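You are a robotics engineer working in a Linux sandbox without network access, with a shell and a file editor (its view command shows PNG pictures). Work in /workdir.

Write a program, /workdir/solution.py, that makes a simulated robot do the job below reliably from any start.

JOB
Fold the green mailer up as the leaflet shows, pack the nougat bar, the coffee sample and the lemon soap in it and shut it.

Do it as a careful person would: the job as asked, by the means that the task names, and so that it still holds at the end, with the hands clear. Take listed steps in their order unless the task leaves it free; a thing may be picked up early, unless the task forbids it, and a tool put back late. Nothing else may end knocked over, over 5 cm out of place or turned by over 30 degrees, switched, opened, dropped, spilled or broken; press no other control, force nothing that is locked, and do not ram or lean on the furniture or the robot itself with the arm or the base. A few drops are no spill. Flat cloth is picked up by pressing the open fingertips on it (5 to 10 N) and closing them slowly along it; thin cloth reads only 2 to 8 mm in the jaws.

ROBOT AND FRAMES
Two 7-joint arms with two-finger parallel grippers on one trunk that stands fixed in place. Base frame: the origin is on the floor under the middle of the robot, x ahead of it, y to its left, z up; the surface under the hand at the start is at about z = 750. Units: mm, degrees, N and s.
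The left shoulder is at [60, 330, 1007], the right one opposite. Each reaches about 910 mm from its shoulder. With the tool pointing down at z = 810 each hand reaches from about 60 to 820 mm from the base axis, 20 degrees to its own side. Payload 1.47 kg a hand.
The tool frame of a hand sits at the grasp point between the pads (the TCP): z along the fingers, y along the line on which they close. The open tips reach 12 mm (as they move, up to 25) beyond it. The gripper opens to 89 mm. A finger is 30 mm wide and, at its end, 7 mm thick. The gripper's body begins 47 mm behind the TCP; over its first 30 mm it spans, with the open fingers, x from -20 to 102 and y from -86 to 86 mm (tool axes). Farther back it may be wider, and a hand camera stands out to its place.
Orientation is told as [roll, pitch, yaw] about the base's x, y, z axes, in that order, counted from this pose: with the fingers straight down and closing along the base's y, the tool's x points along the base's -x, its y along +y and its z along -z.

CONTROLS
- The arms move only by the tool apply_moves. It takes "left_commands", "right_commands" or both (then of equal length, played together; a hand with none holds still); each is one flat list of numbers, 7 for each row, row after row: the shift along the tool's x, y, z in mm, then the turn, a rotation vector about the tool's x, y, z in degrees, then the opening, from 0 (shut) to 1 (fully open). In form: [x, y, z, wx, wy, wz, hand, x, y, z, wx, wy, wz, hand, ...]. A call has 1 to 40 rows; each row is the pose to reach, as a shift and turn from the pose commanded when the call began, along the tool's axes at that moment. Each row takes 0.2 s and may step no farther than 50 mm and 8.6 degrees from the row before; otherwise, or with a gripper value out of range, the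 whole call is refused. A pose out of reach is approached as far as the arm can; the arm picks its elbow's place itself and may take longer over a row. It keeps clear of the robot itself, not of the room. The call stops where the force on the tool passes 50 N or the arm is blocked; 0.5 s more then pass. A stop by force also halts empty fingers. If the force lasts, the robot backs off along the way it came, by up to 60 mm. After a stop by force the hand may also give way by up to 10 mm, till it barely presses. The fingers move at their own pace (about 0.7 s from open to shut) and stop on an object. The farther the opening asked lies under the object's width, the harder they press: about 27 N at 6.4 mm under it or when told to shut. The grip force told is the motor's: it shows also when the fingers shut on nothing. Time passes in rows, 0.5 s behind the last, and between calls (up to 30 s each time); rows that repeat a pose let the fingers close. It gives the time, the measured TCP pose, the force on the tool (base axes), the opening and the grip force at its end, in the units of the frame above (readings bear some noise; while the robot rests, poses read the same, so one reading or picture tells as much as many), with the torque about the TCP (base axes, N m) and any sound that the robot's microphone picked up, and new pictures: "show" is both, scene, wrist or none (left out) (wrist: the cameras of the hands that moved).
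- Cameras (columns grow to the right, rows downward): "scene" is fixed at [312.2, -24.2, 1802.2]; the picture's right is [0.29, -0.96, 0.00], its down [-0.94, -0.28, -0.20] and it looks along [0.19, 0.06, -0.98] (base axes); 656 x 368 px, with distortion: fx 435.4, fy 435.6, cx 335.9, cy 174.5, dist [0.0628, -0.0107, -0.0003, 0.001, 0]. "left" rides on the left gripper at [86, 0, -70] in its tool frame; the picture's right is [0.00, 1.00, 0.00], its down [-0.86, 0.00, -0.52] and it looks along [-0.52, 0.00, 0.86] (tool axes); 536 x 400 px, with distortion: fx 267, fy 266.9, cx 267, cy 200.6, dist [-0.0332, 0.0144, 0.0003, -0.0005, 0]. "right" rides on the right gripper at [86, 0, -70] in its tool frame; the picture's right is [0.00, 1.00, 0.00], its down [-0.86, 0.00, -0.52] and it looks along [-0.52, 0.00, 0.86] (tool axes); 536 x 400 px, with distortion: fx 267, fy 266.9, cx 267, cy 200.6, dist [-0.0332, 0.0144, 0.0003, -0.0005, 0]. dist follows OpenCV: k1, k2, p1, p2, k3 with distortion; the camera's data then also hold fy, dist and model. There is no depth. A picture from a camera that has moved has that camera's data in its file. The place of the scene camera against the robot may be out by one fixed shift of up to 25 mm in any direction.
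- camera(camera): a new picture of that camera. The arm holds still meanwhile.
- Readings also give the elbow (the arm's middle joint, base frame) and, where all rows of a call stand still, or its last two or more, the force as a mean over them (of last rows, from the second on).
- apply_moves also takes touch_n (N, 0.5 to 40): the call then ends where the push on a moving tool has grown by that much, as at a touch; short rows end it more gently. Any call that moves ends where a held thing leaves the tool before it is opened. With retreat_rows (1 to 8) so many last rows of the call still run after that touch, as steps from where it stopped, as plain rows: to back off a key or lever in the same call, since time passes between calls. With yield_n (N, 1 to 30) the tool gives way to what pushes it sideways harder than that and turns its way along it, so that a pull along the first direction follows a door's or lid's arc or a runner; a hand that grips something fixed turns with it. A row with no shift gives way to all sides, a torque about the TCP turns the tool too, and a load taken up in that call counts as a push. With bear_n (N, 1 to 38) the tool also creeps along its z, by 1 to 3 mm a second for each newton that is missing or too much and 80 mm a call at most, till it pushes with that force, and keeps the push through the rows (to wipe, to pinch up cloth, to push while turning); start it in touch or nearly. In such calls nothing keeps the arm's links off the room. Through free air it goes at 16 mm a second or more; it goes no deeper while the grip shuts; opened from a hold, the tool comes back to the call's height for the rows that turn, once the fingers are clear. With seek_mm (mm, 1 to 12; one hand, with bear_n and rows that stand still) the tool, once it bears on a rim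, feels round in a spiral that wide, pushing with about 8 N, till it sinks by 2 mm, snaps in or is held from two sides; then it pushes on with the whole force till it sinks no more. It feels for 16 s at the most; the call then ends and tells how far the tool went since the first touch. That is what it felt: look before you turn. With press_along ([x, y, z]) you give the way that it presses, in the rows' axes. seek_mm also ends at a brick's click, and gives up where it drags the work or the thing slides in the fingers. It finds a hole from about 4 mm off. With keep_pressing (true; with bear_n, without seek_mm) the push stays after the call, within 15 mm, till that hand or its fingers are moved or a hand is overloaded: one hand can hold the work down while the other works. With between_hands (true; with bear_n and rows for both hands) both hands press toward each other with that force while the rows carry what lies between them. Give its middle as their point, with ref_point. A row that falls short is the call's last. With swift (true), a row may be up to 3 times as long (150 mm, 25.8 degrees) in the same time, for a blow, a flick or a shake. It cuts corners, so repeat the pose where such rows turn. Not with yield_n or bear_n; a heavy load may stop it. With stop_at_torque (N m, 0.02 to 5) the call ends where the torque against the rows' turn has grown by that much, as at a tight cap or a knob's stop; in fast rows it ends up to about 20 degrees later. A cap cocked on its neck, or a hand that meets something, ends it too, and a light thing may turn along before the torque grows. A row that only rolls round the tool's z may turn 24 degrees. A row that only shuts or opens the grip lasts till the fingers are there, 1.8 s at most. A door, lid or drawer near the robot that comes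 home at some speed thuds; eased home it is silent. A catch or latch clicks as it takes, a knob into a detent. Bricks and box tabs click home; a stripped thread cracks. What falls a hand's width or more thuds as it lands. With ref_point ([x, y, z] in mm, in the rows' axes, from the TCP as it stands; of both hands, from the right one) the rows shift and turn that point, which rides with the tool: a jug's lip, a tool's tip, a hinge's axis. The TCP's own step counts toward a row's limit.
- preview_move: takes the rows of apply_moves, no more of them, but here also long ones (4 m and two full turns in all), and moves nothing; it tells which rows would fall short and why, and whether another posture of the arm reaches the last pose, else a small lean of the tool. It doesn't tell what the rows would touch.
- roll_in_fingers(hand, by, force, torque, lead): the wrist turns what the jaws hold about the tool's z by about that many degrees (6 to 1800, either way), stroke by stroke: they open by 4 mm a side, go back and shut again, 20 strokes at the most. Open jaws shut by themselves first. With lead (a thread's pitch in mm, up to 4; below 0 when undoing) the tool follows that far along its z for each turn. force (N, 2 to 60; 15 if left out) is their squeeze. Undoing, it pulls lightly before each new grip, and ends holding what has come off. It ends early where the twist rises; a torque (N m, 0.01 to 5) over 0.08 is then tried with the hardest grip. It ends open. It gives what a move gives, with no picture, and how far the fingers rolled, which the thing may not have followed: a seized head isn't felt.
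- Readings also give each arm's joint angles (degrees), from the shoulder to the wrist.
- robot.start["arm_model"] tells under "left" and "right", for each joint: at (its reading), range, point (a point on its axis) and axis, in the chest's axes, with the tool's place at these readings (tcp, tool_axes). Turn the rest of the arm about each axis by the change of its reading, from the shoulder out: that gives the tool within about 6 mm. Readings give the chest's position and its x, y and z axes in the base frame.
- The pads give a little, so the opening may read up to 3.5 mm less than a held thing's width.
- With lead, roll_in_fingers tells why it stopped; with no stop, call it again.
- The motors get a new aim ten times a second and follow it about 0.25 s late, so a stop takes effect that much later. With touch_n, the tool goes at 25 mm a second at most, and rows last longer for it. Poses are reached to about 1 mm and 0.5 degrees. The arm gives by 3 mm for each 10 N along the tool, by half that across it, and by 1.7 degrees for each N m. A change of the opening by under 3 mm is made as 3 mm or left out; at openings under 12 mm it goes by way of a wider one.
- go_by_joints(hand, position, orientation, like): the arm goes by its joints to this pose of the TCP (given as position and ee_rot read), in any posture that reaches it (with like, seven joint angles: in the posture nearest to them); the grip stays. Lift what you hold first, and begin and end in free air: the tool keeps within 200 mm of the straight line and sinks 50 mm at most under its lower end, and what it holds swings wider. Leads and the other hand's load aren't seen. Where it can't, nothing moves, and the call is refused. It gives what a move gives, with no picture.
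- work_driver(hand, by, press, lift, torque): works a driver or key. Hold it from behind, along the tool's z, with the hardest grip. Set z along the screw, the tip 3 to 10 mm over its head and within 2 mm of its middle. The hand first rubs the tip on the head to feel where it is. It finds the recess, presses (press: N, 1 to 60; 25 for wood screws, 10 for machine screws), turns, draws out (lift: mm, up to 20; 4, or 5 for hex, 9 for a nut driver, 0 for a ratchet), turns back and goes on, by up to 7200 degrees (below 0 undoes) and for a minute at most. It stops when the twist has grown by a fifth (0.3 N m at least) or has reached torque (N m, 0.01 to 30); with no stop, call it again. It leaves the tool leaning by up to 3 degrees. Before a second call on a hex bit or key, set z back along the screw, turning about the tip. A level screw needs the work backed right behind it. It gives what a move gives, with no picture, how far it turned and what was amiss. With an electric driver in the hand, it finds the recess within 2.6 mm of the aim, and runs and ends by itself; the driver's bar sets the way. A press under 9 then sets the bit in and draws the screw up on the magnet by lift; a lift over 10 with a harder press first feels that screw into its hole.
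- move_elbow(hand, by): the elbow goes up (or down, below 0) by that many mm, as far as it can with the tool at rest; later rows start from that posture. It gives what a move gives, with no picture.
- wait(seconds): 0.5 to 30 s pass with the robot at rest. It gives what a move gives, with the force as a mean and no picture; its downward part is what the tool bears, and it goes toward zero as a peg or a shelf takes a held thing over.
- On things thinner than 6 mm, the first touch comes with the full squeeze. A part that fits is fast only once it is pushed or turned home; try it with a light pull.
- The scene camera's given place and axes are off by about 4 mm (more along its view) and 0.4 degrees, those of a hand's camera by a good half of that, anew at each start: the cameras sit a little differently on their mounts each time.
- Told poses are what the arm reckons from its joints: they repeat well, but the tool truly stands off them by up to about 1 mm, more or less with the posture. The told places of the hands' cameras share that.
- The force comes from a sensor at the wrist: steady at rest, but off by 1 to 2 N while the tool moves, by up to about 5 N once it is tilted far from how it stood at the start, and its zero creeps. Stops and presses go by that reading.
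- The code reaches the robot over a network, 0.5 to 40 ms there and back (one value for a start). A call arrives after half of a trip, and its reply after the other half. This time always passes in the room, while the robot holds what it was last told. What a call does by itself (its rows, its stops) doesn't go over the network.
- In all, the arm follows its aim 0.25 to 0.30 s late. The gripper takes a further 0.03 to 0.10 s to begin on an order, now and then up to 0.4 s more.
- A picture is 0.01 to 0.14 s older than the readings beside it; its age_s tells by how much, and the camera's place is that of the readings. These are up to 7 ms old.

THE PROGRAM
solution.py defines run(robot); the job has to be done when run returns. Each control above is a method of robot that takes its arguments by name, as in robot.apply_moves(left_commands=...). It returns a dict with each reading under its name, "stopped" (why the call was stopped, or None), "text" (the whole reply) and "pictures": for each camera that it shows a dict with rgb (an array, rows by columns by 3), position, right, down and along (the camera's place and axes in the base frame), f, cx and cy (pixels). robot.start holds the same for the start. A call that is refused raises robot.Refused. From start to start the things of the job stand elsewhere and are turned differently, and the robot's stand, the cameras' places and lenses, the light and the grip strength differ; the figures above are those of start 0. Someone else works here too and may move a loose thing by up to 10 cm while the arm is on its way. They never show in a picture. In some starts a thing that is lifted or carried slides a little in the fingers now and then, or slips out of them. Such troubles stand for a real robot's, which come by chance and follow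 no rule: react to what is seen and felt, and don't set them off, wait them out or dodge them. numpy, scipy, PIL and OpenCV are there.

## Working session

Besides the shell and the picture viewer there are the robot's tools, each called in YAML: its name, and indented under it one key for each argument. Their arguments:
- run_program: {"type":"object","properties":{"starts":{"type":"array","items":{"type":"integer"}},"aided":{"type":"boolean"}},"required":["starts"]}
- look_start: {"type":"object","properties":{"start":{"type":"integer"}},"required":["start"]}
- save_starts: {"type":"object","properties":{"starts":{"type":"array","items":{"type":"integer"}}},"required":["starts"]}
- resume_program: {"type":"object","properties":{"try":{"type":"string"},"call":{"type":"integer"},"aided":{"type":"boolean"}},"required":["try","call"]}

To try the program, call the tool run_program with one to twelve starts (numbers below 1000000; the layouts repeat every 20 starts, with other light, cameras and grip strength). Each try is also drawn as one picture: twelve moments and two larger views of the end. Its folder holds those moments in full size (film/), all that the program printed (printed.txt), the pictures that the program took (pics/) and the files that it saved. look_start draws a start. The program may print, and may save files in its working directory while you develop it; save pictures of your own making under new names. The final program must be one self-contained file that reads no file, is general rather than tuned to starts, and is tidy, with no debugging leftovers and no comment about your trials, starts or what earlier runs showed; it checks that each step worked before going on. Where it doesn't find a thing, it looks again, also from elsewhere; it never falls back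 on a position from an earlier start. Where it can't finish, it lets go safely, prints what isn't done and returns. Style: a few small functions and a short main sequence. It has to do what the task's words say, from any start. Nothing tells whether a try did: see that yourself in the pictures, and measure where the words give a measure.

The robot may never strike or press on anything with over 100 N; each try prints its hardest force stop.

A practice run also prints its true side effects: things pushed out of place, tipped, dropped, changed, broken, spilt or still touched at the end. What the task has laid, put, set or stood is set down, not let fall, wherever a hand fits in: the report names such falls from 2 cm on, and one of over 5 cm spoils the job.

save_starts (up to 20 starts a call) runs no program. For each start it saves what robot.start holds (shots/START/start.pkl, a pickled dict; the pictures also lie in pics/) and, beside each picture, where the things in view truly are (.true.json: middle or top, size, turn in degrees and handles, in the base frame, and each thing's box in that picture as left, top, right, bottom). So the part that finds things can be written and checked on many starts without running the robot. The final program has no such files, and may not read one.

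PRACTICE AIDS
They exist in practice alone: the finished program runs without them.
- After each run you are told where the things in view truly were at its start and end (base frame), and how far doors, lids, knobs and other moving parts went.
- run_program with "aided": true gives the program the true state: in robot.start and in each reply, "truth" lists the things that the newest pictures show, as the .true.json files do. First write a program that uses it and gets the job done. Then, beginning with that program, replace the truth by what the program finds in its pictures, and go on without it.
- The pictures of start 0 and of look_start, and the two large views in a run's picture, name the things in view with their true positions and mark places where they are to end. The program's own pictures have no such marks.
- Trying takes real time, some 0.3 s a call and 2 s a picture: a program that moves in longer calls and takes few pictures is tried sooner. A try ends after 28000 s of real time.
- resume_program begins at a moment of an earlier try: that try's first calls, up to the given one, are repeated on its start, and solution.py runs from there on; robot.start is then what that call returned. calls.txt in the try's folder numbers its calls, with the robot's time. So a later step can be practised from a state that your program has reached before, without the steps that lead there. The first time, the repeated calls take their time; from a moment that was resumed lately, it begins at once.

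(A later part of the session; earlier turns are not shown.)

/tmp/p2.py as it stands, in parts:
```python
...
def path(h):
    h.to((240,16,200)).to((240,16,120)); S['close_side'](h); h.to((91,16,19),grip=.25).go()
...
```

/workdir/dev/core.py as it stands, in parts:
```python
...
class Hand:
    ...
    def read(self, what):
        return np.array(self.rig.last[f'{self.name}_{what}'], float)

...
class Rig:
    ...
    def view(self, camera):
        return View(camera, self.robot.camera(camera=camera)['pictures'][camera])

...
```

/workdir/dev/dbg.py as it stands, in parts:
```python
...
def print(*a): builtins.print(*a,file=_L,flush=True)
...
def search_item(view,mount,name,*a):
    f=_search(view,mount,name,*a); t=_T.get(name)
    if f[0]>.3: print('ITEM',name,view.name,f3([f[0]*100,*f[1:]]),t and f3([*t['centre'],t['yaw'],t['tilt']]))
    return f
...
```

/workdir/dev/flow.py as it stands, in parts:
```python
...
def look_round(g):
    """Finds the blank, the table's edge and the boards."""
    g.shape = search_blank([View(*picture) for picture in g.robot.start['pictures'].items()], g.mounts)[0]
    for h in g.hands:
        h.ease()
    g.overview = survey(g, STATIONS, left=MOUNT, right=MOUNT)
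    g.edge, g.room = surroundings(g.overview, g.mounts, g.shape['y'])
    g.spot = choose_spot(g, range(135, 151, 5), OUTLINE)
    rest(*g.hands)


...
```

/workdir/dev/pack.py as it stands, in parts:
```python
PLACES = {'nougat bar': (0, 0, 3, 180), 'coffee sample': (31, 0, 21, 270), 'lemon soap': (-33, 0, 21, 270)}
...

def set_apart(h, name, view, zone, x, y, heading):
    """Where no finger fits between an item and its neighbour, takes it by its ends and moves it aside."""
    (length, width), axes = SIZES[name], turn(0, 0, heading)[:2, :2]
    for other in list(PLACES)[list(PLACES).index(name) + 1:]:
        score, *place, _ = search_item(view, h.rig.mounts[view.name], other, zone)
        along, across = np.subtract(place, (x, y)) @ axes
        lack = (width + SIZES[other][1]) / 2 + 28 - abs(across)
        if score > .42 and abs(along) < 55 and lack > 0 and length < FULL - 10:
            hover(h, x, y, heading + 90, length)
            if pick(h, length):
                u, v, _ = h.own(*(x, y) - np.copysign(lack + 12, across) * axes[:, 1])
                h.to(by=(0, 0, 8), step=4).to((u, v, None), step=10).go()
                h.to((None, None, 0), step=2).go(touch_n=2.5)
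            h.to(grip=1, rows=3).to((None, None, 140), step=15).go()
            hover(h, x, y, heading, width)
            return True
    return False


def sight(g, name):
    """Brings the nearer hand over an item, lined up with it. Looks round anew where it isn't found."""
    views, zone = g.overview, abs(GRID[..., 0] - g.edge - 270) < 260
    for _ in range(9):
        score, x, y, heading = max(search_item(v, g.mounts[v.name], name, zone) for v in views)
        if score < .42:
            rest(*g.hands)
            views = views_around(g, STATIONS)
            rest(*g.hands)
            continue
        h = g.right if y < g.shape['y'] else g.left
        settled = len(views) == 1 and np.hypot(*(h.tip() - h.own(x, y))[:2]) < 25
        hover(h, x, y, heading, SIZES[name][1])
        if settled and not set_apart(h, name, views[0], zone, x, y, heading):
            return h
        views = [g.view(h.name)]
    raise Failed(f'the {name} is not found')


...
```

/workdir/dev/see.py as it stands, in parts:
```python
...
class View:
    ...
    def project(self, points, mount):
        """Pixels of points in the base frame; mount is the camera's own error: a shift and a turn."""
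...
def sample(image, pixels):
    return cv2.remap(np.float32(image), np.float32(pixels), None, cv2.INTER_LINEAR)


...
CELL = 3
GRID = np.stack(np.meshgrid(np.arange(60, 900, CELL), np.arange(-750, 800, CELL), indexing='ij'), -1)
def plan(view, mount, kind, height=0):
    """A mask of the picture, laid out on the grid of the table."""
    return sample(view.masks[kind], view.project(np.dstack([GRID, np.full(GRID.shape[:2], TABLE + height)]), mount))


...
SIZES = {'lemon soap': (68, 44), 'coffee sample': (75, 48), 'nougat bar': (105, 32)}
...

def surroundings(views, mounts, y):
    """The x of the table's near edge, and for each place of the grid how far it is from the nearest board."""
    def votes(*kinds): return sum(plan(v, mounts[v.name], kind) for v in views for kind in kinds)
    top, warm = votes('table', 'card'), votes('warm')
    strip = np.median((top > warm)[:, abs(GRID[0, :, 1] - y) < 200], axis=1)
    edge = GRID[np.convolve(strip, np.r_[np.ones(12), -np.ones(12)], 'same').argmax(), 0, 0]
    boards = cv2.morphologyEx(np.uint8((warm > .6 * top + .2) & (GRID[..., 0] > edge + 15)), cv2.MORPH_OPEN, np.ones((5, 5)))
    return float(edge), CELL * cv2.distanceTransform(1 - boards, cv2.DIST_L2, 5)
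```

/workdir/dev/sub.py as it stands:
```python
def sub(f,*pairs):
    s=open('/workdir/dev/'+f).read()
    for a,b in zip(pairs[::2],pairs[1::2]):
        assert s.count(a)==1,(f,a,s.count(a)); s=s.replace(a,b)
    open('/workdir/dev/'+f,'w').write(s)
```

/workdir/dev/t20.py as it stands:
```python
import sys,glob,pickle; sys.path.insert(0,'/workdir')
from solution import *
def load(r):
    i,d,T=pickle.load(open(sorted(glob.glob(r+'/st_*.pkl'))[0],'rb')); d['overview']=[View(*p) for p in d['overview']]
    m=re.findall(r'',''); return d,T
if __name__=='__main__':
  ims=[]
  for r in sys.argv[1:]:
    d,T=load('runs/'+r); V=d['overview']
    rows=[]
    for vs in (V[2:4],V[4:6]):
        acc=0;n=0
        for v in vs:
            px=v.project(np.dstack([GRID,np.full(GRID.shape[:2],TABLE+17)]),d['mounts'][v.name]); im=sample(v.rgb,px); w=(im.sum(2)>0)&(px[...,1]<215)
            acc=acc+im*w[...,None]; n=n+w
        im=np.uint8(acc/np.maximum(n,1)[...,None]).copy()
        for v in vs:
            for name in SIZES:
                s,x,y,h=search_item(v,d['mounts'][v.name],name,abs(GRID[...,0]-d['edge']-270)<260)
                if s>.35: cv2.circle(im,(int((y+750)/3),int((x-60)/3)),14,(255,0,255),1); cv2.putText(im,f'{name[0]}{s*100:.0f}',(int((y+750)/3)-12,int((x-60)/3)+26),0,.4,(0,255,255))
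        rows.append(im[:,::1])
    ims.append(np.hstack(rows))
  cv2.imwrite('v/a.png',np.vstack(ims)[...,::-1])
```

```bash
cd /workdir; cat dev/prim.py dev/lid.py dev/dbg.py; cat dev/F dev/M dev/R
```

```text
NOSE, HEEL = (15, 0), (-15, 0)  # the edges of the fingertips toward and away from the camera


def rest(*hands):
    """Takes the hands up and aside, so that their next job starts from a known posture."""
    for h in hands:
        h.to(list(h.own(*h.home())), by=(0, 120 * max(h.pose()[1][0, 2], 0), 0))
    h.go()
    for h in hands:
        h.ease()


def hold(h, u, v, cam, lean, grip, force, point, z=3, high=130):
    """Comes down from above and keeps the card pressed on the table."""
    h.to((u, v, high), cam=cam, lean=lean, grip=grip, point=point).to((u, v, z + 6), point=point).go()
    h.to(by=(0, 0, -12), step=2).go(touch_n=2)
    h.to(rows=6).go(press=-UP, bear_n=force, keep_pressing=True)


def hold_floor(h):
    hold(h, 44, -4, 0, (20, 0), .4, 30, NOSE)


def let_go(h, z=130):
    h.to(by=(0, 0, 8), step=4).to((None, None, z)).go()


def lift_edge(h, edge, cam, lead=1):
    """Raises a flat edge a little: the leading finger lifts it by friction, the other then takes it over lower down."""
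    first, second = (15, lead), (15, -lead)
    d = np.array([np.cos(np.radians(cam)), np.sin(np.radians(cam)), 0])
    across = lead * np.cross(d, UP)
    start, roll = np.r_[edge, 0] + 25.4 * across - 9 * d, -12.5 * across[:2]
    h.to([*start[:2], 60], cam=cam + 7 * lead, lean=(0, 0), grip=.5, point=first).to([*start[:2], 6], point=first).go()
    h.to(by=(0, 0, -11), step=2).go(touch_n=2)
    for _ in range(12):
        if h.force() @ d > -2.5 and (h.tip(first) - start) @ d < 20:
            h.to(rows=3).go(press=d, bear_n=4)
    h.to(rows=2).go(press=d, bear_n=6.5)
    h.to(by=13 * UP, lean=list(roll), point=first, step=3, swing=3).go(press=d, bear_n=6.5)
    h.to(cam=cam - 2.5 * lead, point=first, swing=2).to(cam=cam - 7 * lead, point=second, swing=2).go(press=d, bear_n=6.5)
    return second, roll


def scoop(h):
    """Gets both fingers under the flat front edge. The wrist keeps to the middle between the shoulders."""
    d = np.array([0, 1, 0])
    finger, roll = lift_edge(h, (45, -114), 90, 1 if abs(h.rig.shape['y']) < 90 else -1)
    h.to(by=(0, 4, 15), lean=(roll[0], -25), point=finger, step=2, swing=3).go(press=d, bear_n=4)
    h.to(by=(0, 2, 5), cam=90, lean=(0, -45), point=finger, swing=3).go()
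    if h.force()[1] < -6.5 or h.tip(NOSE)[1] > -82:
        raise Failed('the fingers are not under the front edge')


def around(v0, sense, radius, angle, off=1.5):
    """(v, z) of a point on the outer face of a wall that rises from the crease at v0."""
    c, s = np.cos(np.radians(angle)), np.sin(np.radians(angle))
    return v0 + sense * (radius * c + off * s), 1.5 + radius * s - off * c


def crease_back(a, b):
    """Hand a lifts the floor against the back wall that b holds. Then b rocks the floor down, which raises the lid."""
    scoop(a)
    a.to((45, -100, 26), point=NOSE, step=4)
    for t in (15, 30, 45, 60, 72, 85):
        a.to((50, *around(59, -1, 150, t)), point=NOSE, step=10)
    a.go()
    for t in (70, 50, 30):
        a.to((50, *around(59, -1, 150, t)), point=NOSE, step=20)
    a.to((55, -100, 23), grip=.3, point=NOSE, step=20).go()
    let_go(b, 70)
    b.to((40, *around(59, -1, 48, 60, -3)), lean=(0, 0), grip=.7, point=HEEL)
    for t in (45, 30, 15):
        b.to((40, *around(59, -1, 48, t, -2)), point=HEEL, step=6)
    b.go()
    b.to((40, 12, 0), point=HEEL, step=3).go(touch_n=12)
    b.to(rows=6).go(press=-UP, bear_n=30, keep_pressing=True)


def flatten(h, sense, point):
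    """Bears on a wall that leans inward until it lies nearly flat, and keeps it there."""
    for force in (22, 26, 30, 33, *[36] * 8):
        h.to(rows=6).go(press=np.array([0, -.45 * sense, -1]), bear_n=force)
        if h.tip(point)[2] < 18:
            break
    h.to(rows=4).go(press=-UP, bear_n=16, keep_pressing=True)


def raise_front(a):
    a.to((56, -82, 25), point=NOSE, step=3)
    for t in (70, 90, 105):
        a.to((54, *around(-59, -1, 42, t)), lean=(4, -40), point=NOSE, step=5)
    a.to((52, *around(-59, -1, 38, 120, 5)), lean=(0, -45), grip=.4, point=HEEL, step=5)
    a.to((52, *around(-59, -1, 45, 133)), lean=(0, -50), point=HEEL, step=3).go()
    flatten(a, -1, HEEL)


def behind(u, radius, angle):
    """Where the middle of the shut fingertips is when they lie against the back wall or the lid from behind."""
    t = np.radians(angle)
    return u, *around(59, 1, radius, angle, 1.5 + 6.5 * np.sin(t) + 15 * abs(np.cos(t)))


def raise_back(b):
    """Reaches under the raised lid from the side, swings it up, and bears the back wall down toward the floor."""
    b.to((200, 100, 150), cam=180, lean=(30, 0), grip=0)
    b.to((105, behind(0, 203, 26)[1], 140), lean=(75, 0)).to(behind(100, 203, 26)).to(behind(58, 203, 26), step=20).go()
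    for t in (40, 55, 70, 85, 100, 110):
        b.to(behind(58, 203, t), step=18)
    b.go()
    b.to((45, *around(59, 1, 175, 110, 8)), lean=(30, 15)).to((10, *around(59, 1, 130, 110, 7)), lean=(10, 25))
    b.to((-45, *around(59, 1, 52, 110, 7)), lean=(6, 30), step=15).go()
    for t in (122, 135):
        b.to((-45, *around(59, 1, 52, t, 4)), step=4)
    b.go()
    flatten(b, 1, (0, 0))


def release_walls(a, b):
    for t in (150, 135, 120, 105, 90):
        a.to((52, *around(-59, -1, 45, t, 1.5 + max(0, 30 * np.sin(np.radians(130 - t))))), point=HEEL, rows=3)
        b.to((-45, *around(59, 1, 50, t, 7)), rows=3)
    a.to(by=(0, -25, 10)).to((60, -100, 90), lean=(0, -20)).to((110, -60, 150), lean=(10, 0))
    b.to((-30, 90, 44), lean=(15, 30)).to((40, 118, 40), lean=(22, 27)).to((200, 135, 50), lean=(30, 15))
    b.to((210, 20, 150), cam=90, lean=(10, 0)).go()


def fold_ear(h, sense):
    """Sweeps the front (-1) or back (1) ear round till it nearly lies on its wall, as it springs back by half."""
    if sense > 0:
        way, end, back = [(180, 118, 70, 30, 0), (130, 118, 13, 30, 0), (130, 104, 13, 30, 0), (141, 68, 13, 22, 0)], 38, -22
    else:
        way, end, back = [(124, 126, 75, 0, 18), (124, 126, 13, 0, 18), (124, 104, 13, 0, 14), (141, 68, 13, 5, 8)], 32, 8
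    way += [(143, 54, 13, 14, 0), (138, 40, 13, 20, 0), (126, 27, 13, 20, 0), (108, 18, 13, 20, 0),
            (80, 18, 17, 20, back / 2), (62, 27, 21, 18, back), (54, end, 21, 18, back)]
    for step, (u, v, z, *lean) in zip([35, 12] + [7] * len(way), way):
        h.to((u, sense * v, z), cam=0, lean=lean, grip=0, step=step)
    h.go()
    h.to((56, sense * 8, 24), lean=(18, back / 3), step=7).to((68, sense * 5, 76), step=7).to((150, 0, 110), lean=(15, 0)).go()


def on_flap(outer, inner, radius):
    """(u, z) on the outer face of the inner wall, for the outer wall's angle and the bend of its top."""
    angles = np.radians(outer + np.array([0, inner / 2, inner, inner - 90]))
    return (93.2, 1.5) + (58.2, 6.6, radius, 1.5) @ np.c_[np.cos(angles), np.sin(angles)]


def crease_side(h):
    """Pushes the flat side flap's edge inward, so that it buckles where the inner wall begins."""
    finger, _ = lift_edge(h, (213, 0), 180)
    h.to(by=(-4, 0, 8), lean=(0, 0), point=finger, step=2, swing=3).go()
    for t in (30, 45, 60, 75, 88):
        u, z = on_flap(0, t, 56) - (0, 11)
        h.to((u, 0 if t > 30 else None, z), cam=180, point=NOSE if t > 30 else finger, step=4, swing=3)
    h.go()
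    h.to((185, 0, 36), point=NOSE, step=10).to((215, 0, 25), point=NOSE, step=10).to((230, 0, 70), point=NOSE).go()


def close_side(h):
    """One finger raises the outer wall by the inner one and takes that over the ears; both end astride the two."""
    def pose(lean, back):
        return tilted(90, (back, 0, 0), (0, lean, 0))
    h.to((240, 16, 200)).to((240, 16, 120)).to((240, 16, 50), grip=0, **pose(36, 20))
    h.to((222, 16, 16)).to((190, 16, 17), step=8, **pose(42, 22))
    for outer, inner, lean, width in ((0, 62, 45, 0), (8, 78, 45, 0), (25, 80, 50, 30), (45, 80, 54, 58), (62, 82, 54, 62),
                                      (78, 85, 45, 59), (86, 95, 33, 57), (88, 112, 18, 50), (90, 135, 5, 38), (90, 158, 0, 24)):
        u, z = on_flap(outer, inner, 40 if inner < 130 else 35)
        h.to((u - 3.2 * np.cos(np.radians(lean)), 16, z + 3.2 * np.sin(np.radians(lean))), grip=width / FULL,
             point=(0, -1), step=6, **pose(lean, 38 if outer else 30))
    h.to((91, 16, 26), grip=24 / FULL, rows=5)
    h.limber((3, 2, 1) if h.side * h.rig.shape['y'] > 70 else (1, 2, 3)).go()


def lock_side(h):
    """The fingers pinch the tabs over their slots, then let them drop while the palm bears on the doubled wall."""
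    for force in (22, 22, 28, 28, 34, 34):
        h.to(grip=26 / FULL, rows=2).to(rows=7).go(press=-UP, bear_n=18)
        h.to(rows=4).to(grip=0, rows=3).to(rows=4).go(press=-UP, bear_n=7)
        if h.read('opening') < 5:
            break
        h.to(by=(np.clip((h.force()[0] + 4) / 3.2, -3, 3), 0, 0), rows=4).go(press=-UP, bear_n=7)
        if h.read('opening') < 11:
            h.to(rows=4).to(grip=13 / FULL).to(rows=4).to(grip=20 / FULL, rows=3).go(press=-UP, bear_n=force)
            h.to(rows=6).go(press=-UP, bear_n=max(32, force + 4))
        if h.clicks >= 2:
            break
    h.to(by=(0, 0, 10), grip=.35, step=4).to(by=(0, -10, 70)).to((210, -10, 170), lean=(-8, -38)).go()


def on_lid(u, along, off, back):
    """A place along the lid from its hinge and off its inner face, while the lid leans so far behind upright."""
    c, s = np.cos(np.radians(back)), np.sin(np.radians(back))
    return u, 59 + along * s - off * c, 59.5 + along * c + off * s


def hold_wall(h, spot, at=(90, -5, 36), grasp=tilted(90, (42, 0, 0))):
    """Takes the tray by a wall, which squares it to the hand, and slides it to a new place."""
    h.to((*at[:2], 110), grip=.45, **grasp).to(at, step=15).to(grip=0, rows=5).to(rows=2).go()
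    if not 1.5 < h.read('opening') < 14:
        raise Failed('the wall is not in the fingers')
    h.rig.shape.update(zip(POSE, spot))
    h.to(at, step=8, swing=3, **grasp).go()


def leave_wall(h):
    h.to(grip=.4, rows=3).to(by=(0, 0, 45), step=15).to((150, -10, 130), lean=(0, -20)).go()
    rest(h)


def bend_wing(h):
    """Pinches the wing and turns it about its crease, leaning the lid back meanwhile to keep the wrist in reach."""
    def pose(bend, back, out=0):
        t, r = np.radians(bend), 24 + .82 * out
        return dict(at=on_lid(81 + r * np.cos(t), 76 + .57 * out, r * np.sin(t), back), point=NOSE,
                    **tilted(180, (0, 55, 0), (0, 0, -bend), (-back, 0, 0)))
    h.to(grip=.7, **pose(0, 27, 80)).to(**pose(0, 27), step=15).to(grip=0, rows=5).to(rows=2).go()
    for bend in range(10, 141, 10):
        h.to(**pose(bend, np.interp(bend, (0, 80, 140), (27, 45, 38))), swing=5.5)
    h.go()
    for bend in range(125, 79, -15):
        h.to(**pose(bend, np.interp(bend, (80, 110, 140), (35, 41, 38))))
    h.to(grip=.25, rows=3).to(**pose(80, 35, 70), step=15).go()


def squeeze_wing(h):
    """Forks the lid's edge from behind and squeezes the wing nearly flat on the lid, till it keeps a right angle."""
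    def pose(u, off, swing, width):
        return dict(at=on_lid(u, 64, off, 27), point=(15, 1), grip=width / FULL, **tilted(180, (0, 55, 0), (0, 0, swing), (-27, 0, 0)))
    h.to(**pose(170, -30, 15, 46)).to(**pose(110, -45, 32, 46)).to(**pose(72, -36, 32, 46), step=15)
    h.to(**pose(72, -5, 32, 46), step=6).to(**pose(60, -5, 14, 36), swing=3).to(**pose(47, -5, 0, 30), swing=3, step=6)
    h.to(**pose(47, -5, 0, 11), rows=4).to(rows=3).go()
    h.rig.last = h.rig.robot.wait(seconds=4)
    h.to(**pose(50, -5, 0, 34), rows=4).to(**pose(100, -8, 10, 40), step=8).to(**pose(160, -10, 10, 40)).go()


def bend_tuck(h):
    """Pinches the tuck flap by its end and turns it about its crease; tells whether it stayed in the fingers."""
    def pose(bend, back, radius=14):
        t = np.radians(bend)
        return dict(at=on_lid(35, 115.6 + radius * np.cos(t), radius * np.sin(t), back), **tilted(180, (bend - back, 0, 0)))
    h.to(by=(0, 0, 70), grip=1).to(**pose(0, 22, 75)).to(**pose(0, 22), step=20).to(grip=0, rows=6).to(rows=2).go()
    for bend in range(16, 129, 16):
        h.to(**pose(bend, 22 + .42 * bend), swing=5)
    h.go()
    bent = h.read('opening') > 1.5
    for bend in (112, 96, 80, 64):
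        h.to(**pose(bend, 4 + .56 * bend))
    h.to(grip=.4, rows=3).to(**pose(64, 40, 90), step=20).go()
    return bent


def lower_lid(h):
    """The rear finger brings the lid down; the front finger bends the tuck flap in behind the front wall."""
    rear = (0, -1)

    def ride(slope, along, width, **options):
        return h.to(on_lid(10, along, -1.5 - 3.2 * np.sin(np.radians(slope)), slope - 90), grip=width / FULL, point=rear, **options)
    h.to((10, 153, 250), cam=0, lean=(0, 0), grip=.9, point=rear).to((10, 153, 150), point=rear, step=20)
    h.to((10, 100, 150), point=rear, step=10).go()
    for slope in (100, 90, 80, 70, 62, 55, 48, 40, 30):
        ride(slope, 95, 76, step=6)
    h.go()
    for slope, along, width, rows in ((30, 82, 61, 4), (30, 50, 55, 7), (24, 50, 55, 3), (17, 50, 57, 3), (10, 65, 72, 5), (3, 95, 60, 6)):
        ride(slope, along, width, rows=rows).go()
    ride(-1, 95, 60, step=1.5).to(rows=3).go()
    h.to(by=(0, 0, 30), step=5).to(by=(0, 0, 100)).go()

# ---- dev only
import builtins,sys,pickle,glob
np.set_printoptions(suppress=True,linewidth=200)
_L=open('log.txt','w')
def print(*a): builtins.print(*a,file=_L,flush=True)
_T={}; _G=[]
def truth(r):
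    for t in r.get('truth',[]): _T[t['name']]=t
    return {t['name'] for t in r.get('truth',[])}
def f3(a,d=0): return ' '.join(f'{x:.{d}f}' for x in a)
def short(k): return ''.join(w[0] for w in k.split())
_A={}
def log(g,tag,hands):
    r=g.last; o=f'{tag:16s}{r["clock"]:.0f}s'; seen=truth(r)
    for h in hands: o+=f' |{h.name[0]} {f3(h.tip(),1)} F {f3(h.force(),1)}'+(f' op{h.read("opening"):.1f}/{h.read("finger_force"):.0f}' if h.read('finger_force')>3 else '')
    o+=' |'
    for k,t in sorted(_T.items()):
        if 'now' in t and k in seen and abs(t['now']-_A.get(k,0))>1.2: o+=f' {short(k[13:])}={t["now"]:.0f}'; _A[k]=t['now']
    m=_T.get('green mailer')
    if m:
        c=g.axes.T@(np.array(m['centre'])-g.origin); y=(m['yaw']+90-g.shape['heading']+180)%360-180
        if np.hypot(*c[:2])>2.5 or abs(y)>1.4 or m['tilt']>.9 or c[2]>2.5: o+=f' BOX {f3(c)} y{y:.0f} t{m["tilt"]:.0f}'
    if r.get('stopped'): o+=' touch' if 'as was asked' in r['stopped'] else ' !!STOP:'+r['stopped'][11:110]
    print(o,' '.join(('!!' if 'reach' in l else '')+l.replace('out of reach, approached as far as the arm can: ','') for l in r['text'].split('\n') if 'reach' in l or 'sound' in l or 'heard' in l)[:200])
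class Spy:
    def __init__(s,r): s.r=r; s.start=r.start; s.Refused=r.Refused
    def __getattr__(s,n): return getattr(s.r,n)
    def camera(s,camera):
        r=s.r.camera(camera=camera); truth(r); return r
    def preview_move(s,**k):
        r=s.r.preview_move(**k); print('preview',r['text'][:200].replace('\n',' ')); return r
    def apply_moves(s,**k):
        g=_G[0]; g.last=s.r.apply_moves(**k); f=sys._getframe(2)
        while f.f_code.co_name=='go': f=f.f_back
        log(g,f.f_code.co_name,[h for h in g.hands if h.name+'_commands' in k]); return g.last
TN={'front':'front wall','back':'back wall','tuck':'tuck flap'}
for _s in('left','right'): TN.update({_s+' outer':_s+' outer wall',_s+' inner':_s+' inner wall',_s+' top':_s+' wall top',_s+' wing':_s+' lid wing'})
_fit=fit
def fit(views,shape,spreads,mounts,*a):
    s,count=_fit(views,shape,spreads,mounts,*a); card,bare=overlap(views,s,s)
    m=_T.get('green mailer'); o=f'SEE {"".join(v.name[0] for v in views)} n{count} r{bare/max(card,1):.3f} at {s["x"]:.0f} {s["y"]:.0f} {s["heading"]:.1f}'
    if m: o+=f' err {s["x"]-m["centre"][0]:.1f} {s["y"]-m["centre"][1]:.1f} {(s["heading"]-m["yaw"]+90)%360-180:.1f}'
    for k in spreads:
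        if k in PANELS:
            t=_T.get('green mailer '+TN.get(k,k)); o+=f' {short(k)}={s[k]:.0f}'+(f'({t["now"]:.0f})' if t else '')
    print(o); _SH.append((_G[0].last['clock'],dict(s))); pickle.dump(_SH,open('shapes.pkl','wb'))
    return s,count
_SH=[]
_search=search_item
def search_item(view,mount,name,*a):
    f=_search(view,mount,name,*a); t=_T.get(name)
    if f[0]>.3: print('ITEM',name,view.name,f3([f[0]*100,*f[1:]]),t and f3([*t['centre'],t['yaw'],t['tilt']]))
    return f
def run(robot):
    g=Rig(Spy(robot)); _G[:]=[g]; truth(g.last); first=0
    if g.last['clock']>1:
        F=min(sorted(glob.glob(f'/workdir/runs/{FROM}*/st_*.pkl'))[::-1],key=lambda f:abs(float(f.split('_')[-1][:-4])-g.last['clock'])); print(F)
        first,d,T=pickle.load(open(F,'rb')); _T.update(T); truth(g.last)
        d['overview']=[View(*p) for p in d['overview']]; g.__dict__.update(d)
    try:
        for i,step in enumerate(steps(g)):
            if i<first or i>LAST: continue
            print('==',i,step[0].__name__,g.last['clock'],*[getattr(x,'name',x) for x in step[1:2+(step[1] is g)] if x is not g])
            if i==1: print('edge',g.edge,'goal',g.spot)
            if i and hasattr(g.overview[0],'camera'):
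                pickle.dump((i,dict(shape=g.shape,mounts=g.mounts,edge=g.edge,room=g.room,spot=g.spot,overview=[(v.name,v.camera) for v in g.overview]),_T),open(f'st_{g.last["clock"]:.1f}.pkl','wb'))
            attempt(g,*step,**({'tries':TRIES} if TRIES and step[0] is not pack else {}))
        print('DONE',g.last['clock'])
    except (Failed,robot.Refused) as e: print('FAILED',e)
#!/bin/bash
cd /workdir/dev; cat core.py see.py prim.py lid.py flow.py pack.py main.py > ../solution.py; python3 -m py_compile ../solution.py
#!/bin/bash
# dev build: dev/M [run prefix for checkpoints] [last stage] [tries]; final build: dev/F
cd /workdir; dev/F; (printf "\nFROM='$1'; LAST=${2:-99}; TRIES=${3:-0}\n"; cat dev/dbg.py) >> solution.py; python3 -m py_compile solution.py
#!/bin/bash
# brief of the runs with this prefix
for d in /workdir/runs/$1*; do echo "## $(basename $d) $(grep '^==' $d/log.txt | tail -1) $(grep '^edge' $d/log.txt)"; grep -v "left the tool" $d/log.txt | grep "!!\|FAIL\|^DONE\|^[a-z_]*: \|fall short" | sed 's/|.*|//' | cut -c1-${2:-200} | head -${3:-8}; tail -3 $d/printed.txt; done
```

```bash
cd /workdir; ls runs | tail -30; python3 dev/t20.py 080_start39 083_start55 079_start29
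```

```text
076_start15
077_start15
078_start13
078_start15
078_start2
078_start3
079_start20
079_start24
079_start25
079_start26
079_start28
079_start29
080_start21
080_start27
080_start30
080_start31
080_start32
080_start33
080_start34
080_start36
080_start37
080_start38
080_start39
081_start39
082_start21
082_start28
083_start41
083_start48
083_start53
083_start55
```

View /workdir/v/a.png

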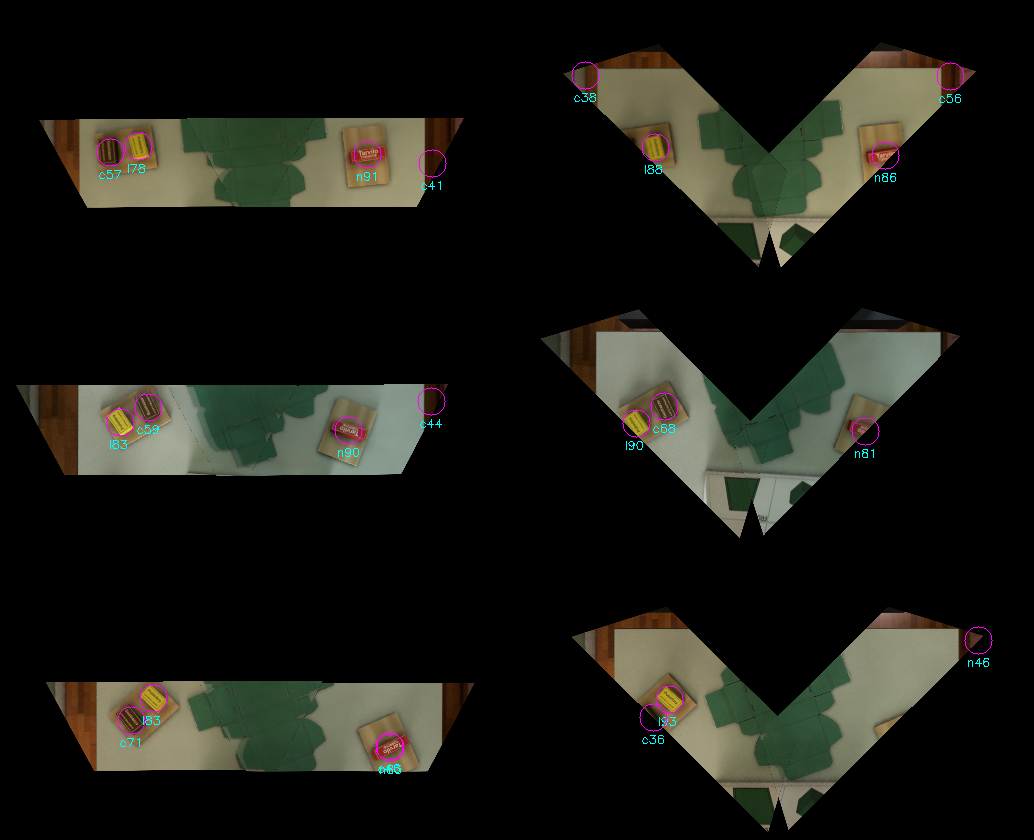

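```bash
cd /workdir/dev; python3 - <<'E'
from sub import sub
sub('see.py', '''    """The x of the table's near edge, and for each place of the grid how far it is from the nearest board."""''',
'''    """The x of the table's near edge, the places of the grid on its top, and how far each is from the nearest board."""''',
'''    return float(edge), CELL * cv2.distanceTransform(1 - boards, cv2.DIST_L2, 5)''',
'''    depth = abs(GRID[..., 0] - edge - 270) < 260
    _, patches, sizes, _ = cv2.connectedComponentsWithStats(np.uint8((top > warm) & depth))
    span = GRID[patches == 1 + sizes[1:, 4].argmax(), 1]
    on_top = depth & (abs(GRID[..., 1] - (span.min() + span.max()) / 2) < np.ptp(span) / 2 - 15)
    return float(edge), on_top, CELL * cv2.distanceTransform(1 - boards, cv2.DIST_L2, 5)''')
sub('flow.py', 'g.edge, g.room = surroundings', 'g.edge, g.top, g.room = surroundings')
sub('dbg.py', 'edge=g.edge,room', 'edge=g.edge,top=g.top,room')
E
./F; cd ..; cat > dev/t21.py <<'E'
import sys,glob; sys.path.insert(0,'/workdir/dev')
from t20 import *
seen=set()
for r in sorted(glob.glob('runs/07[3-9]_*')+glob.glob('runs/08*_*'))[::-1]:
    n=int(r.split('start')[1])
    if n in seen or not glob.glob(r+'/st_*.pkl'): continue
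    try: d,T=load(r)
    except Exception as e: continue
    seen.add(n); V=d['overview']
    e,top,room=surroundings(V,d['mounts'],d['shape']['y'])
    ys=GRID[top,1]; o=f'{n:3d} {n%20:2d} e{e:.0f} {ys.min()} {ys.max()} w{np.ptp(ys)} |'
    for name in SIZES:
        f=sorted([search_item(v,d['mounts'][v.name],name,top) for v in V])[::-1]; t=T[name]['centre']
        bad=[x[0] for x in f if np.hypot(x[1]-t[0],x[2]-t[1])>25]
        o+=f' {name[0]} {f[0][0]:.2f} d{np.hypot(f[0][1]-t[0],f[0][2]-t[1]):.0f} y{t[1]:.0f} false {max(bad+[0]):.2f} |'
    print(o)
E
python3 dev/t21.py
```

```text
 55 15 e204 -549 552 w1101 | l 0.90 d6 y-388 false 0.00 | c 0.74 d3 y-307 false 0.44 | n 0.90 d1 y295 false 0.11 |
 53 13 e201 -732 726 w1458 | l 0.72 d5 y-188 false 0.00 | c 0.74 d2 y-133 false 0.41 | n 0.92 d3 y599 false 0.05 |
 48  8 e255 -732 525 w1257 | l 0.81 d1 y-374 false 0.00 | c 0.74 d2 y-290 false 0.40 | n 0.92 d4 y364 false 0.49 |
 41  1 e204 -732 522 w1254 | l 0.92 d2 y-236 false 0.00 | c 0.58 d1 y-328 false 0.40 | n 0.89 d2 y311 false 0.19 |
 39 19 e255 -513 525 w1038 | l 0.88 d4 y-332 false 0.00 | c 0.57 d27 y-393 false 0.57 | n 0.91 d373 y-1 false 0.91 |
 38 18 e60 -510 636 w1146 | l 0.52 d10 y-238 false 0.00 | c 0.81 d2 y-224 false 0.39 | n 0.91 d1 y410 false 0.41 |
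 37 17 e258 -414 627 w1041 | l 0.91 d4 y-231 false 0.07 | c 0.77 d1 y-224 false 0.27 | n 0.85 d2 y457 false 0.13 |
 36 16 e207 -459 573 w1032 | l 0.87 d5 y-367 false 0.00 | c 0.83 d1 y-289 false 0.41 | n 0.88 d1 y375 false 0.15 |
 34 14 e306 -489 570 w1059 | l 0.90 d2 y-304 false 0.00 | c 0.74 d1 y-349 false 0.27 | n 0.82 d2 y400 false 0.18 |
 33 13 e204 -732 723 w1455 | l 0.68 d7 y-188 false 0.00 | c 0.72 d5 y-133 false 0.34 | n 0.90 d3 y599 false 0.11 |
 32 12 e357 -360 675 w1035 | l 0.87 d3 y-196 false 0.00 | c 0.81 d2 y-209 false 0.23 | n 0.88 d5 y483 false 0.15 |
 31 11 e357 -405 678 w1083 | l 0.85 d2 y-248 false 0.07 | c 0.78 d1 y-163 false 0.32 | n 0.83 d4 y489 false 0.30 |
 30 10 e204 -567 528 w1095 | l 0.90 d3 y-360 false 0.00 | c 0.75 d2 y-406 false 0.43 | n 0.84 d3 y357 false 0.28 |
 27  7 e255 -594 477 w1071 | l 0.87 d4 y-432 false 0.00 | c 0.58 d2 y-419 false 0.32 | n 0.85 d3 y345 false 0.23 |
 21  1 e204 -522 522 w1044 | l 0.91 d4 y-236 false 0.00 | c 0.81 d1 y-328 false 0.45 | n 0.88 d2 y311 false 0.00 |
 29  9 e258 -504 579 w1083 | l 0.93 d4 y-290 false 0.06 | c 0.71 d3 y-358 false 0.46 | n 0.83 d2 y418 false 0.17 |
 28  8 e255 -732 525 w1257 | l 0.79 d1 y-374 false 0.00 | c 0.74 d2 y-290 false 0.33 | n 0.90 d4 y364 false 0.22 |
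 26  6 e258 -459 573 w1032 | l 0.89 d5 y-397 false 0.00 | c 0.71 d0 y-306 false 0.18 | n 0.87 d2 y359 false 0.49 |
 25  5 e204 -522 528 w1050 | l 0.87 d7 y-410 false 0.00 | c 0.67 d4 y-318 false 0.28 | n 0.86 d4 y359 false 0.21 |
 24  4 e306 -429 624 w1053 | l 0.90 d5 y-238 false 0.02 | c 0.72 d5 y-314 false 0.33 | n 0.86 d1 y424 false 0.20 |
 20  0 e258 -459 576 w1035 | l 0.79 d2 y-322 false 0.01 | c 0.58 d5 y-264 false 0.33 | n 0.79 d1 y427 false 0.12 |
  3  3 e306 -447 627 w1074 | l 0.86 d1 y-293 false 0.00 | c 0.68 d2 y-242 false 0.37 | n 0.86 d4 y379 false 0.19 |
  2  2 e201 -507 528 w1035 | l 0.91 d4 y-239 false 0.00 | c 0.67 d2 y-311 false 0.46 | n 0.88 d5 y359 false 0.11 |
 15 15 e207 -552 531 w1083 | l 0.91 d2 y-388 false 0.00 | c 0.78 d2 y-307 false 0.30 | n 0.90 d2 y295 false 0.05 |
 13 13 e204 -732 726 w1458 | l 0.83 d5 y-188 false 0.00 | c 0.70 d4 y-133 false 0.26 | n 0.90 d3 y599 false 0.08 |
  7  7 e258 -558 477 w1035 | l 0.86 d4 y-432 false 0.00 | c 0.69 d3 y-419 false 0.38 | n 0.85 d3 y345 false 0.22 |
 17 17 e255 -411 627 w1038 | l 0.91 d4 y-231 false 0.00 | c 0.81 d1 y-224 false 0.36 | n 0.85 d4 y457 false 0.15 |
```

```bash
cd /workdir; dev/R 080_start38; grep -h "^edge" runs/07[3-9]*/log.txt runs/08*/log.txt | wc -l; for d in runs/07[3-9]* runs/08*; do echo -n "$(basename $d):$(grep '^edge' $d/log.txt | cut -d' ' -f2) "; done; cat > dev/t22.py <<'E'
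import sys,glob; sys.path.insert(0,'/workdir/dev')
from t20 import *
ims=[]
for r in sys.argv[1:]:
    d,T=load('runs/'+r); V=d['overview']; M=d['mounts']
    def votes(*kinds): return sum(plan(v, M[v.name], kind) for v in V for kind in kinds)
    top, warm = votes('table', 'card'), votes('warm')
    acc=0;n=0
    for v in V:
        px=v.project(np.dstack([GRID,np.full(GRID.shape[:2],TABLE)]),M[v.name]); im=sample(v.rgb,px); w=(im.sum(2)>0)
        acc=acc+im*w[...,None]; n=n+w
    im=np.uint8(acc/np.maximum(n,1)[...,None])
    ims.append(np.hstack([im,np.uint8(np.dstack([warm,top,top*0]).clip(0,3)*85)]))
cv2.imwrite('v/a.png',np.vstack(ims)[...,::-1])
E
python3 dev/t22.py 080_start38 083_start53 083_start48 083_start55
```

```text
## 080_start38 == 12 shut 821.1 edge 204.0 goal [354.         16.3291421   0.       ]
DONE 892.7
29
073_start13: 074_start13:204.0 074_start15:204.0 074_start17:255.0 074_start7:258.0 075_start15: 076_start15: 077_start15: 078_start13:204.0 078_start15:204.0 078_start2:201.0 078_start3:306.0 079_start20:258.0 079_start24:306.0 079_start25:204.0 079_start26:258.0 079_start28:255.0 079_start29:258.0 080_start21:204.0 080_start27:255.0 080_start30:204.0 080_start31:357.0 080_start32:357.0 080_start33:204.0 080_start34:306.0 080_start36:207.0 080_start37:258.0 080_start38:204.0 080_start39:255.0 081_start39: 082_start21: 082_start28: 083_start41:204.0 083_start48:255.0 083_start53:201.0 083_start55:204.0 grep: runs/073_start13/log.txt: No such file or directory
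```

View /workdir/v/a.png

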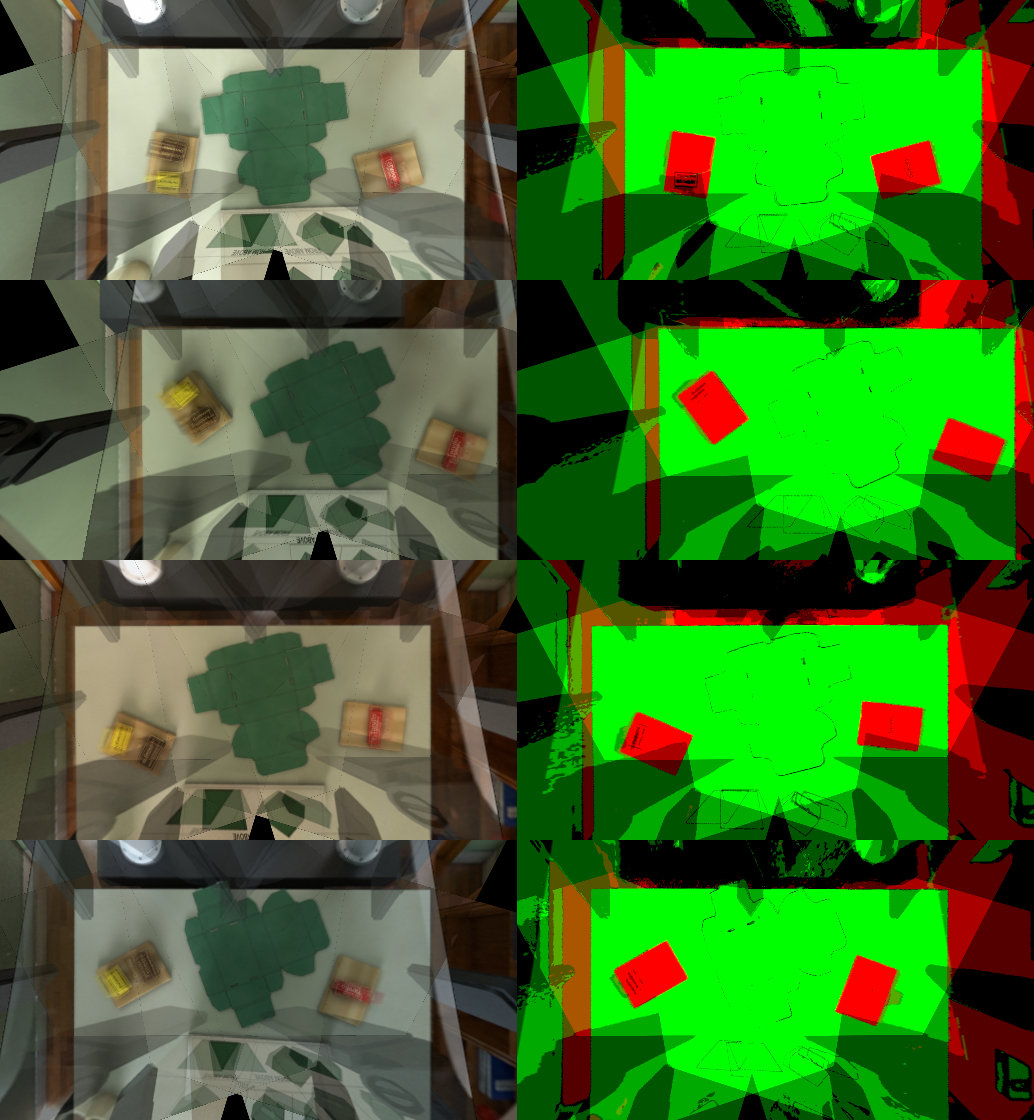

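```bash
cd /workdir/dev; python3 - <<'E'
s=open('see.py').read()
i=s.index('def surroundings')
s=s[:i]+'''def surroundings(views, mounts, y):
    """The x of the table's near edge, the places of the grid on its top, and how far each is from the nearest board."""
    def votes(*kinds): return sum(plan(v, mounts[v.name], kind) for v in views for kind in kinds)
    def rise(profile): return np.convolve(profile.clip(0, 3), np.r_[np.ones(12), -np.ones(12)], 'same')
    top, warm, xs, ys = votes('table', 'card'), votes('warm'), GRID[:, 0, 0], GRID[0, :, 1]
    edge = xs[rise(np.median((top - warm)[:, abs(ys - y) < 200], axis=1)).argmax()]
    ends = rise(np.median((top - warm)[abs(xs - edge - 70) < 60], axis=0))
    on_top = np.outer(abs(xs - edge - 270) < 260, (ys > ys[ends.argmax()] + 15) & (ys < ys[ends.argmin()] - 15))
    boards = cv2.morphologyEx(np.uint8((warm > .6 * top + .2) & (GRID[..., 0] > edge + 15)), cv2.MORPH_OPEN, np.ones((5, 5)))
    return float(edge), on_top, CELL * cv2.distanceTransform(1 - boards, cv2.DIST_L2, 5)
'''
open('see.py','w').write(s)
E
./F; cd ..; python3 dev/t21.py
```

```text
 55 15 e207 -510 522 w1032 | l 0.90 d6 y-388 false 0.00 | c 0.74 d3 y-307 false 0.41 | n 0.90 d1 y295 false 0.09 |
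 53 13 e204 -306 726 w1032 | l 0.72 d5 y-188 false 0.00 | c 0.74 d2 y-133 false 0.41 | n 0.92 d3 y599 false 0.05 |
 48  8 e255 -507 525 w1032 | l 0.81 d1 y-374 false 0.00 | c 0.74 d2 y-290 false 0.40 | n 0.92 d4 y364 false 0.49 |
 41  1 e207 -507 522 w1029 | l 0.92 d2 y-236 false 0.00 | c 0.58 d1 y-328 false 0.40 | n 0.89 d2 y311 false 0.16 |
 39 19 e258 -510 522 w1032 | l 0.88 d4 y-332 false 0.00 | c 0.57 d27 y-393 false 0.57 | n 0.91 d373 y-1 false 0.91 |
 38 18 e207 -408 627 w1035 | l 0.89 d2 y-238 false 0.00 | c 0.81 d2 y-224 false 0.30 | n 0.91 d1 y410 false 0.41 |
 37 17 e258 -408 624 w1032 | l 0.91 d4 y-231 false 0.07 | c 0.77 d1 y-224 false 0.27 | n 0.85 d2 y457 false 0.13 |
 36 16 e207 -456 573 w1029 | l 0.87 d5 y-367 false 0.00 | c 0.83 d1 y-289 false 0.41 | n 0.88 d1 y375 false 0.15 |
 34 14 e306 -456 573 w1029 | l 0.90 d2 y-304 false 0.00 | c 0.74 d1 y-349 false 0.28 | n 0.82 d2 y400 false 0.18 |
 33 13 e204 -309 723 w1032 | l 0.68 d7 y-188 false 0.00 | c 0.72 d5 y-133 false 0.34 | n 0.90 d3 y599 false 0.11 |
 32 12 e357 -354 675 w1029 | l 0.87 d3 y-196 false 0.00 | c 0.81 d2 y-209 false 0.23 | n 0.88 d5 y483 false 0.15 |
 31 11 e360 -357 672 w1029 | l 0.85 d2 y-248 false 0.07 | c 0.78 d1 y-163 false 0.30 | n 0.83 d4 y489 false 0.30 |
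 30 10 e207 -507 522 w1029 | l 0.90 d3 y-360 false 0.00 | c 0.75 d2 y-406 false 0.43 | n 0.84 d3 y357 false 0.21 |
 27  7 e258 -558 324 w882 | l 0.87 d4 y-432 false 0.00 | c 0.58 d2 y-419 false 0.20 | n 0.57 d25 y345 false 0.18 |
 21  1 e207 -507 522 w1029 | l 0.91 d4 y-236 false 0.00 | c 0.81 d1 y-328 false 0.45 | n 0.88 d2 y311 false 0.00 |
 29  9 e258 -456 576 w1032 | l 0.93 d4 y-290 false 0.06 | c 0.71 d3 y-358 false 0.46 | n 0.83 d2 y418 false 0.17 |
 28  8 e255 -507 525 w1032 | l 0.79 d1 y-374 false 0.00 | c 0.74 d2 y-290 false 0.33 | n 0.90 d4 y364 false 0.22 |
 26  6 e258 -456 573 w1029 | l 0.89 d5 y-397 false 0.00 | c 0.71 d0 y-306 false 0.18 | n 0.87 d2 y359 false 0.49 |
 25  5 e207 -510 525 w1035 | l 0.87 d7 y-410 false 0.00 | c 0.67 d4 y-318 false 0.28 | n 0.86 d4 y359 false 0.21 |
 24  4 e309 -405 621 w1026 | l 0.90 d5 y-238 false 0.02 | c 0.72 d5 y-314 false 0.33 | n 0.86 d1 y424 false 0.20 |
 20  0 e258 -456 573 w1029 | l 0.79 d2 y-322 false 0.01 | c 0.58 d5 y-264 false 0.31 | n 0.79 d1 y427 false 0.12 |
  3  3 e306 -408 624 w1032 | l 0.86 d1 y-293 false 0.00 | c 0.68 d2 y-242 false 0.37 | n 0.86 d4 y379 false 0.19 |
  2  2 e204 -504 528 w1032 | l 0.91 d4 y-239 false 0.00 | c 0.67 d2 y-311 false 0.46 | n 0.88 d5 y359 false 0.11 |
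 15 15 e207 -504 522 w1026 | l 0.91 d2 y-388 false 0.00 | c 0.78 d2 y-307 false 0.30 | n 0.90 d2 y295 false 0.05 |
 13 13 e207 -306 723 w1029 | l 0.83 d5 y-188 false 0.00 | c 0.70 d4 y-133 false 0.26 | n 0.90 d3 y599 false 0.08 |
  7  7 e258 -555 471 w1026 | l 0.86 d4 y-432 false 0.00 | c 0.69 d3 y-419 false 0.38 | n 0.85 d3 y345 false 0.22 |
 17 17 e258 -408 624 w1032 | l 0.91 d4 y-231 false 0.00 | c 0.81 d1 y-224 false 0.36 | n 0.85 d4 y457 false 0.14 |
```

```bash
cd /workdir/dev; python3 -c "
from sub import sub
sub('see.py','ends = rise(np.median((top - warm)[abs(xs - edge - 70) < 60], axis=0))','ends = rise(np.percentile((top - warm)[abs(xs - edge - 70) < 60], 90, axis=0))')"; ./F; cd ..; python3 dev/t21.py | cut -c1-30 | paste - - -;  python3 dev/t22.py 080_start27 074_start7
```

```text
 55 15 e207 -510 525 w1035 | l	 53 13 e204 -306 726 w1032 | l	 48  8 e255 -507 525 w1032 | l
 41  1 e207 -507 522 w1029 | l	 39 19 e258 -510 522 w1032 | l	 38 18 e207 -408 627 w1035 | l
 37 17 e258 -408 624 w1032 | l	 36 16 e207 -456 573 w1029 | l	 34 14 e306 -456 573 w1029 | l
 33 13 e204 -309 723 w1032 | l	 32 12 e357 -354 675 w1029 | l	 31 11 e360 -357 672 w1029 | l
 30 10 e207 -507 522 w1029 | l	 27  7 e258 -558 471 w1029 | l	 21  1 e207 -507 525 w1032 | l
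 29  9 e258 -456 576 w1032 | l	 28  8 e255 -507 525 w1032 | l	 26  6 e258 -456 573 w1029 | l
 25  5 e207 -510 525 w1035 | l	 24  4 e309 -408 621 w1029 | l	 20  0 e258 -456 573 w1029 | l
  3  3 e306 -408 624 w1032 | l	  2  2 e204 -504 528 w1032 | l	 15 15 e207 -504 522 w1026 | l
 13 13 e207 -309 723 w1032 | l	  7  7 e258 -558 471 w1029 | l	 17 17 e258 -408 624 w1032 | l
```

View /workdir/v/a.png

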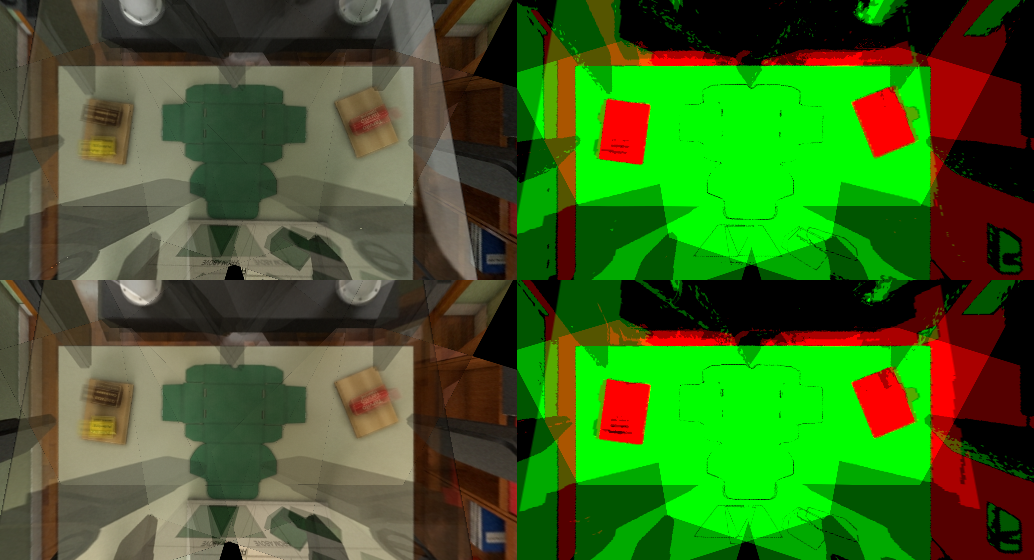

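```bash
cd /workdir/dev; python3 - <<'E'
from sub import sub
sub('pack.py','''def set_apart(h, name, view, zone, x, y, heading):''','''def set_apart(h, name, view, x, y, heading):''',
'''    for other in list(PLACES)[list(PLACES).index(name) + 1:]:
        score, *place, _ = search_item(view, h.rig.mounts[view.name], other, zone)''',
'''    if length > FULL - 10:
        return False
    for other in list(PLACES)[list(PLACES).index(name) + 1:]:
        score, *place, _ = search_item(view, h.rig.mounts[view.name], other, h.rig.top)''',
''' and lack > 0 and length < FULL - 10:''',''' and lack > 0:''',
'''    views, zone = g.overview, abs(GRID[..., 0] - g.edge - 270) < 260
''','''    views = g.overview
''',
'name, zone) for v in views)','name, g.top) for v in views)',
'views[0], zone, x','views[0], x')
E
./F; cd ..; python3 -m pyflakes solution.py 2>&1 | head; sed -n 1,12p solution.py; cp solution.py dev/final_v1.py.txt
```

```text
python3.13: No module named pyflakes
import re
from contextlib import suppress

import cv2
import numpy as np
from scipy.spatial.transform import Rotation as Rot

UP = np.array([0., 0., 1.])
DOWN_AXES = np.diag([-1., 1., -1.])
FULL = 88.8
TABLE = 750.
SWIVEL = .5
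```

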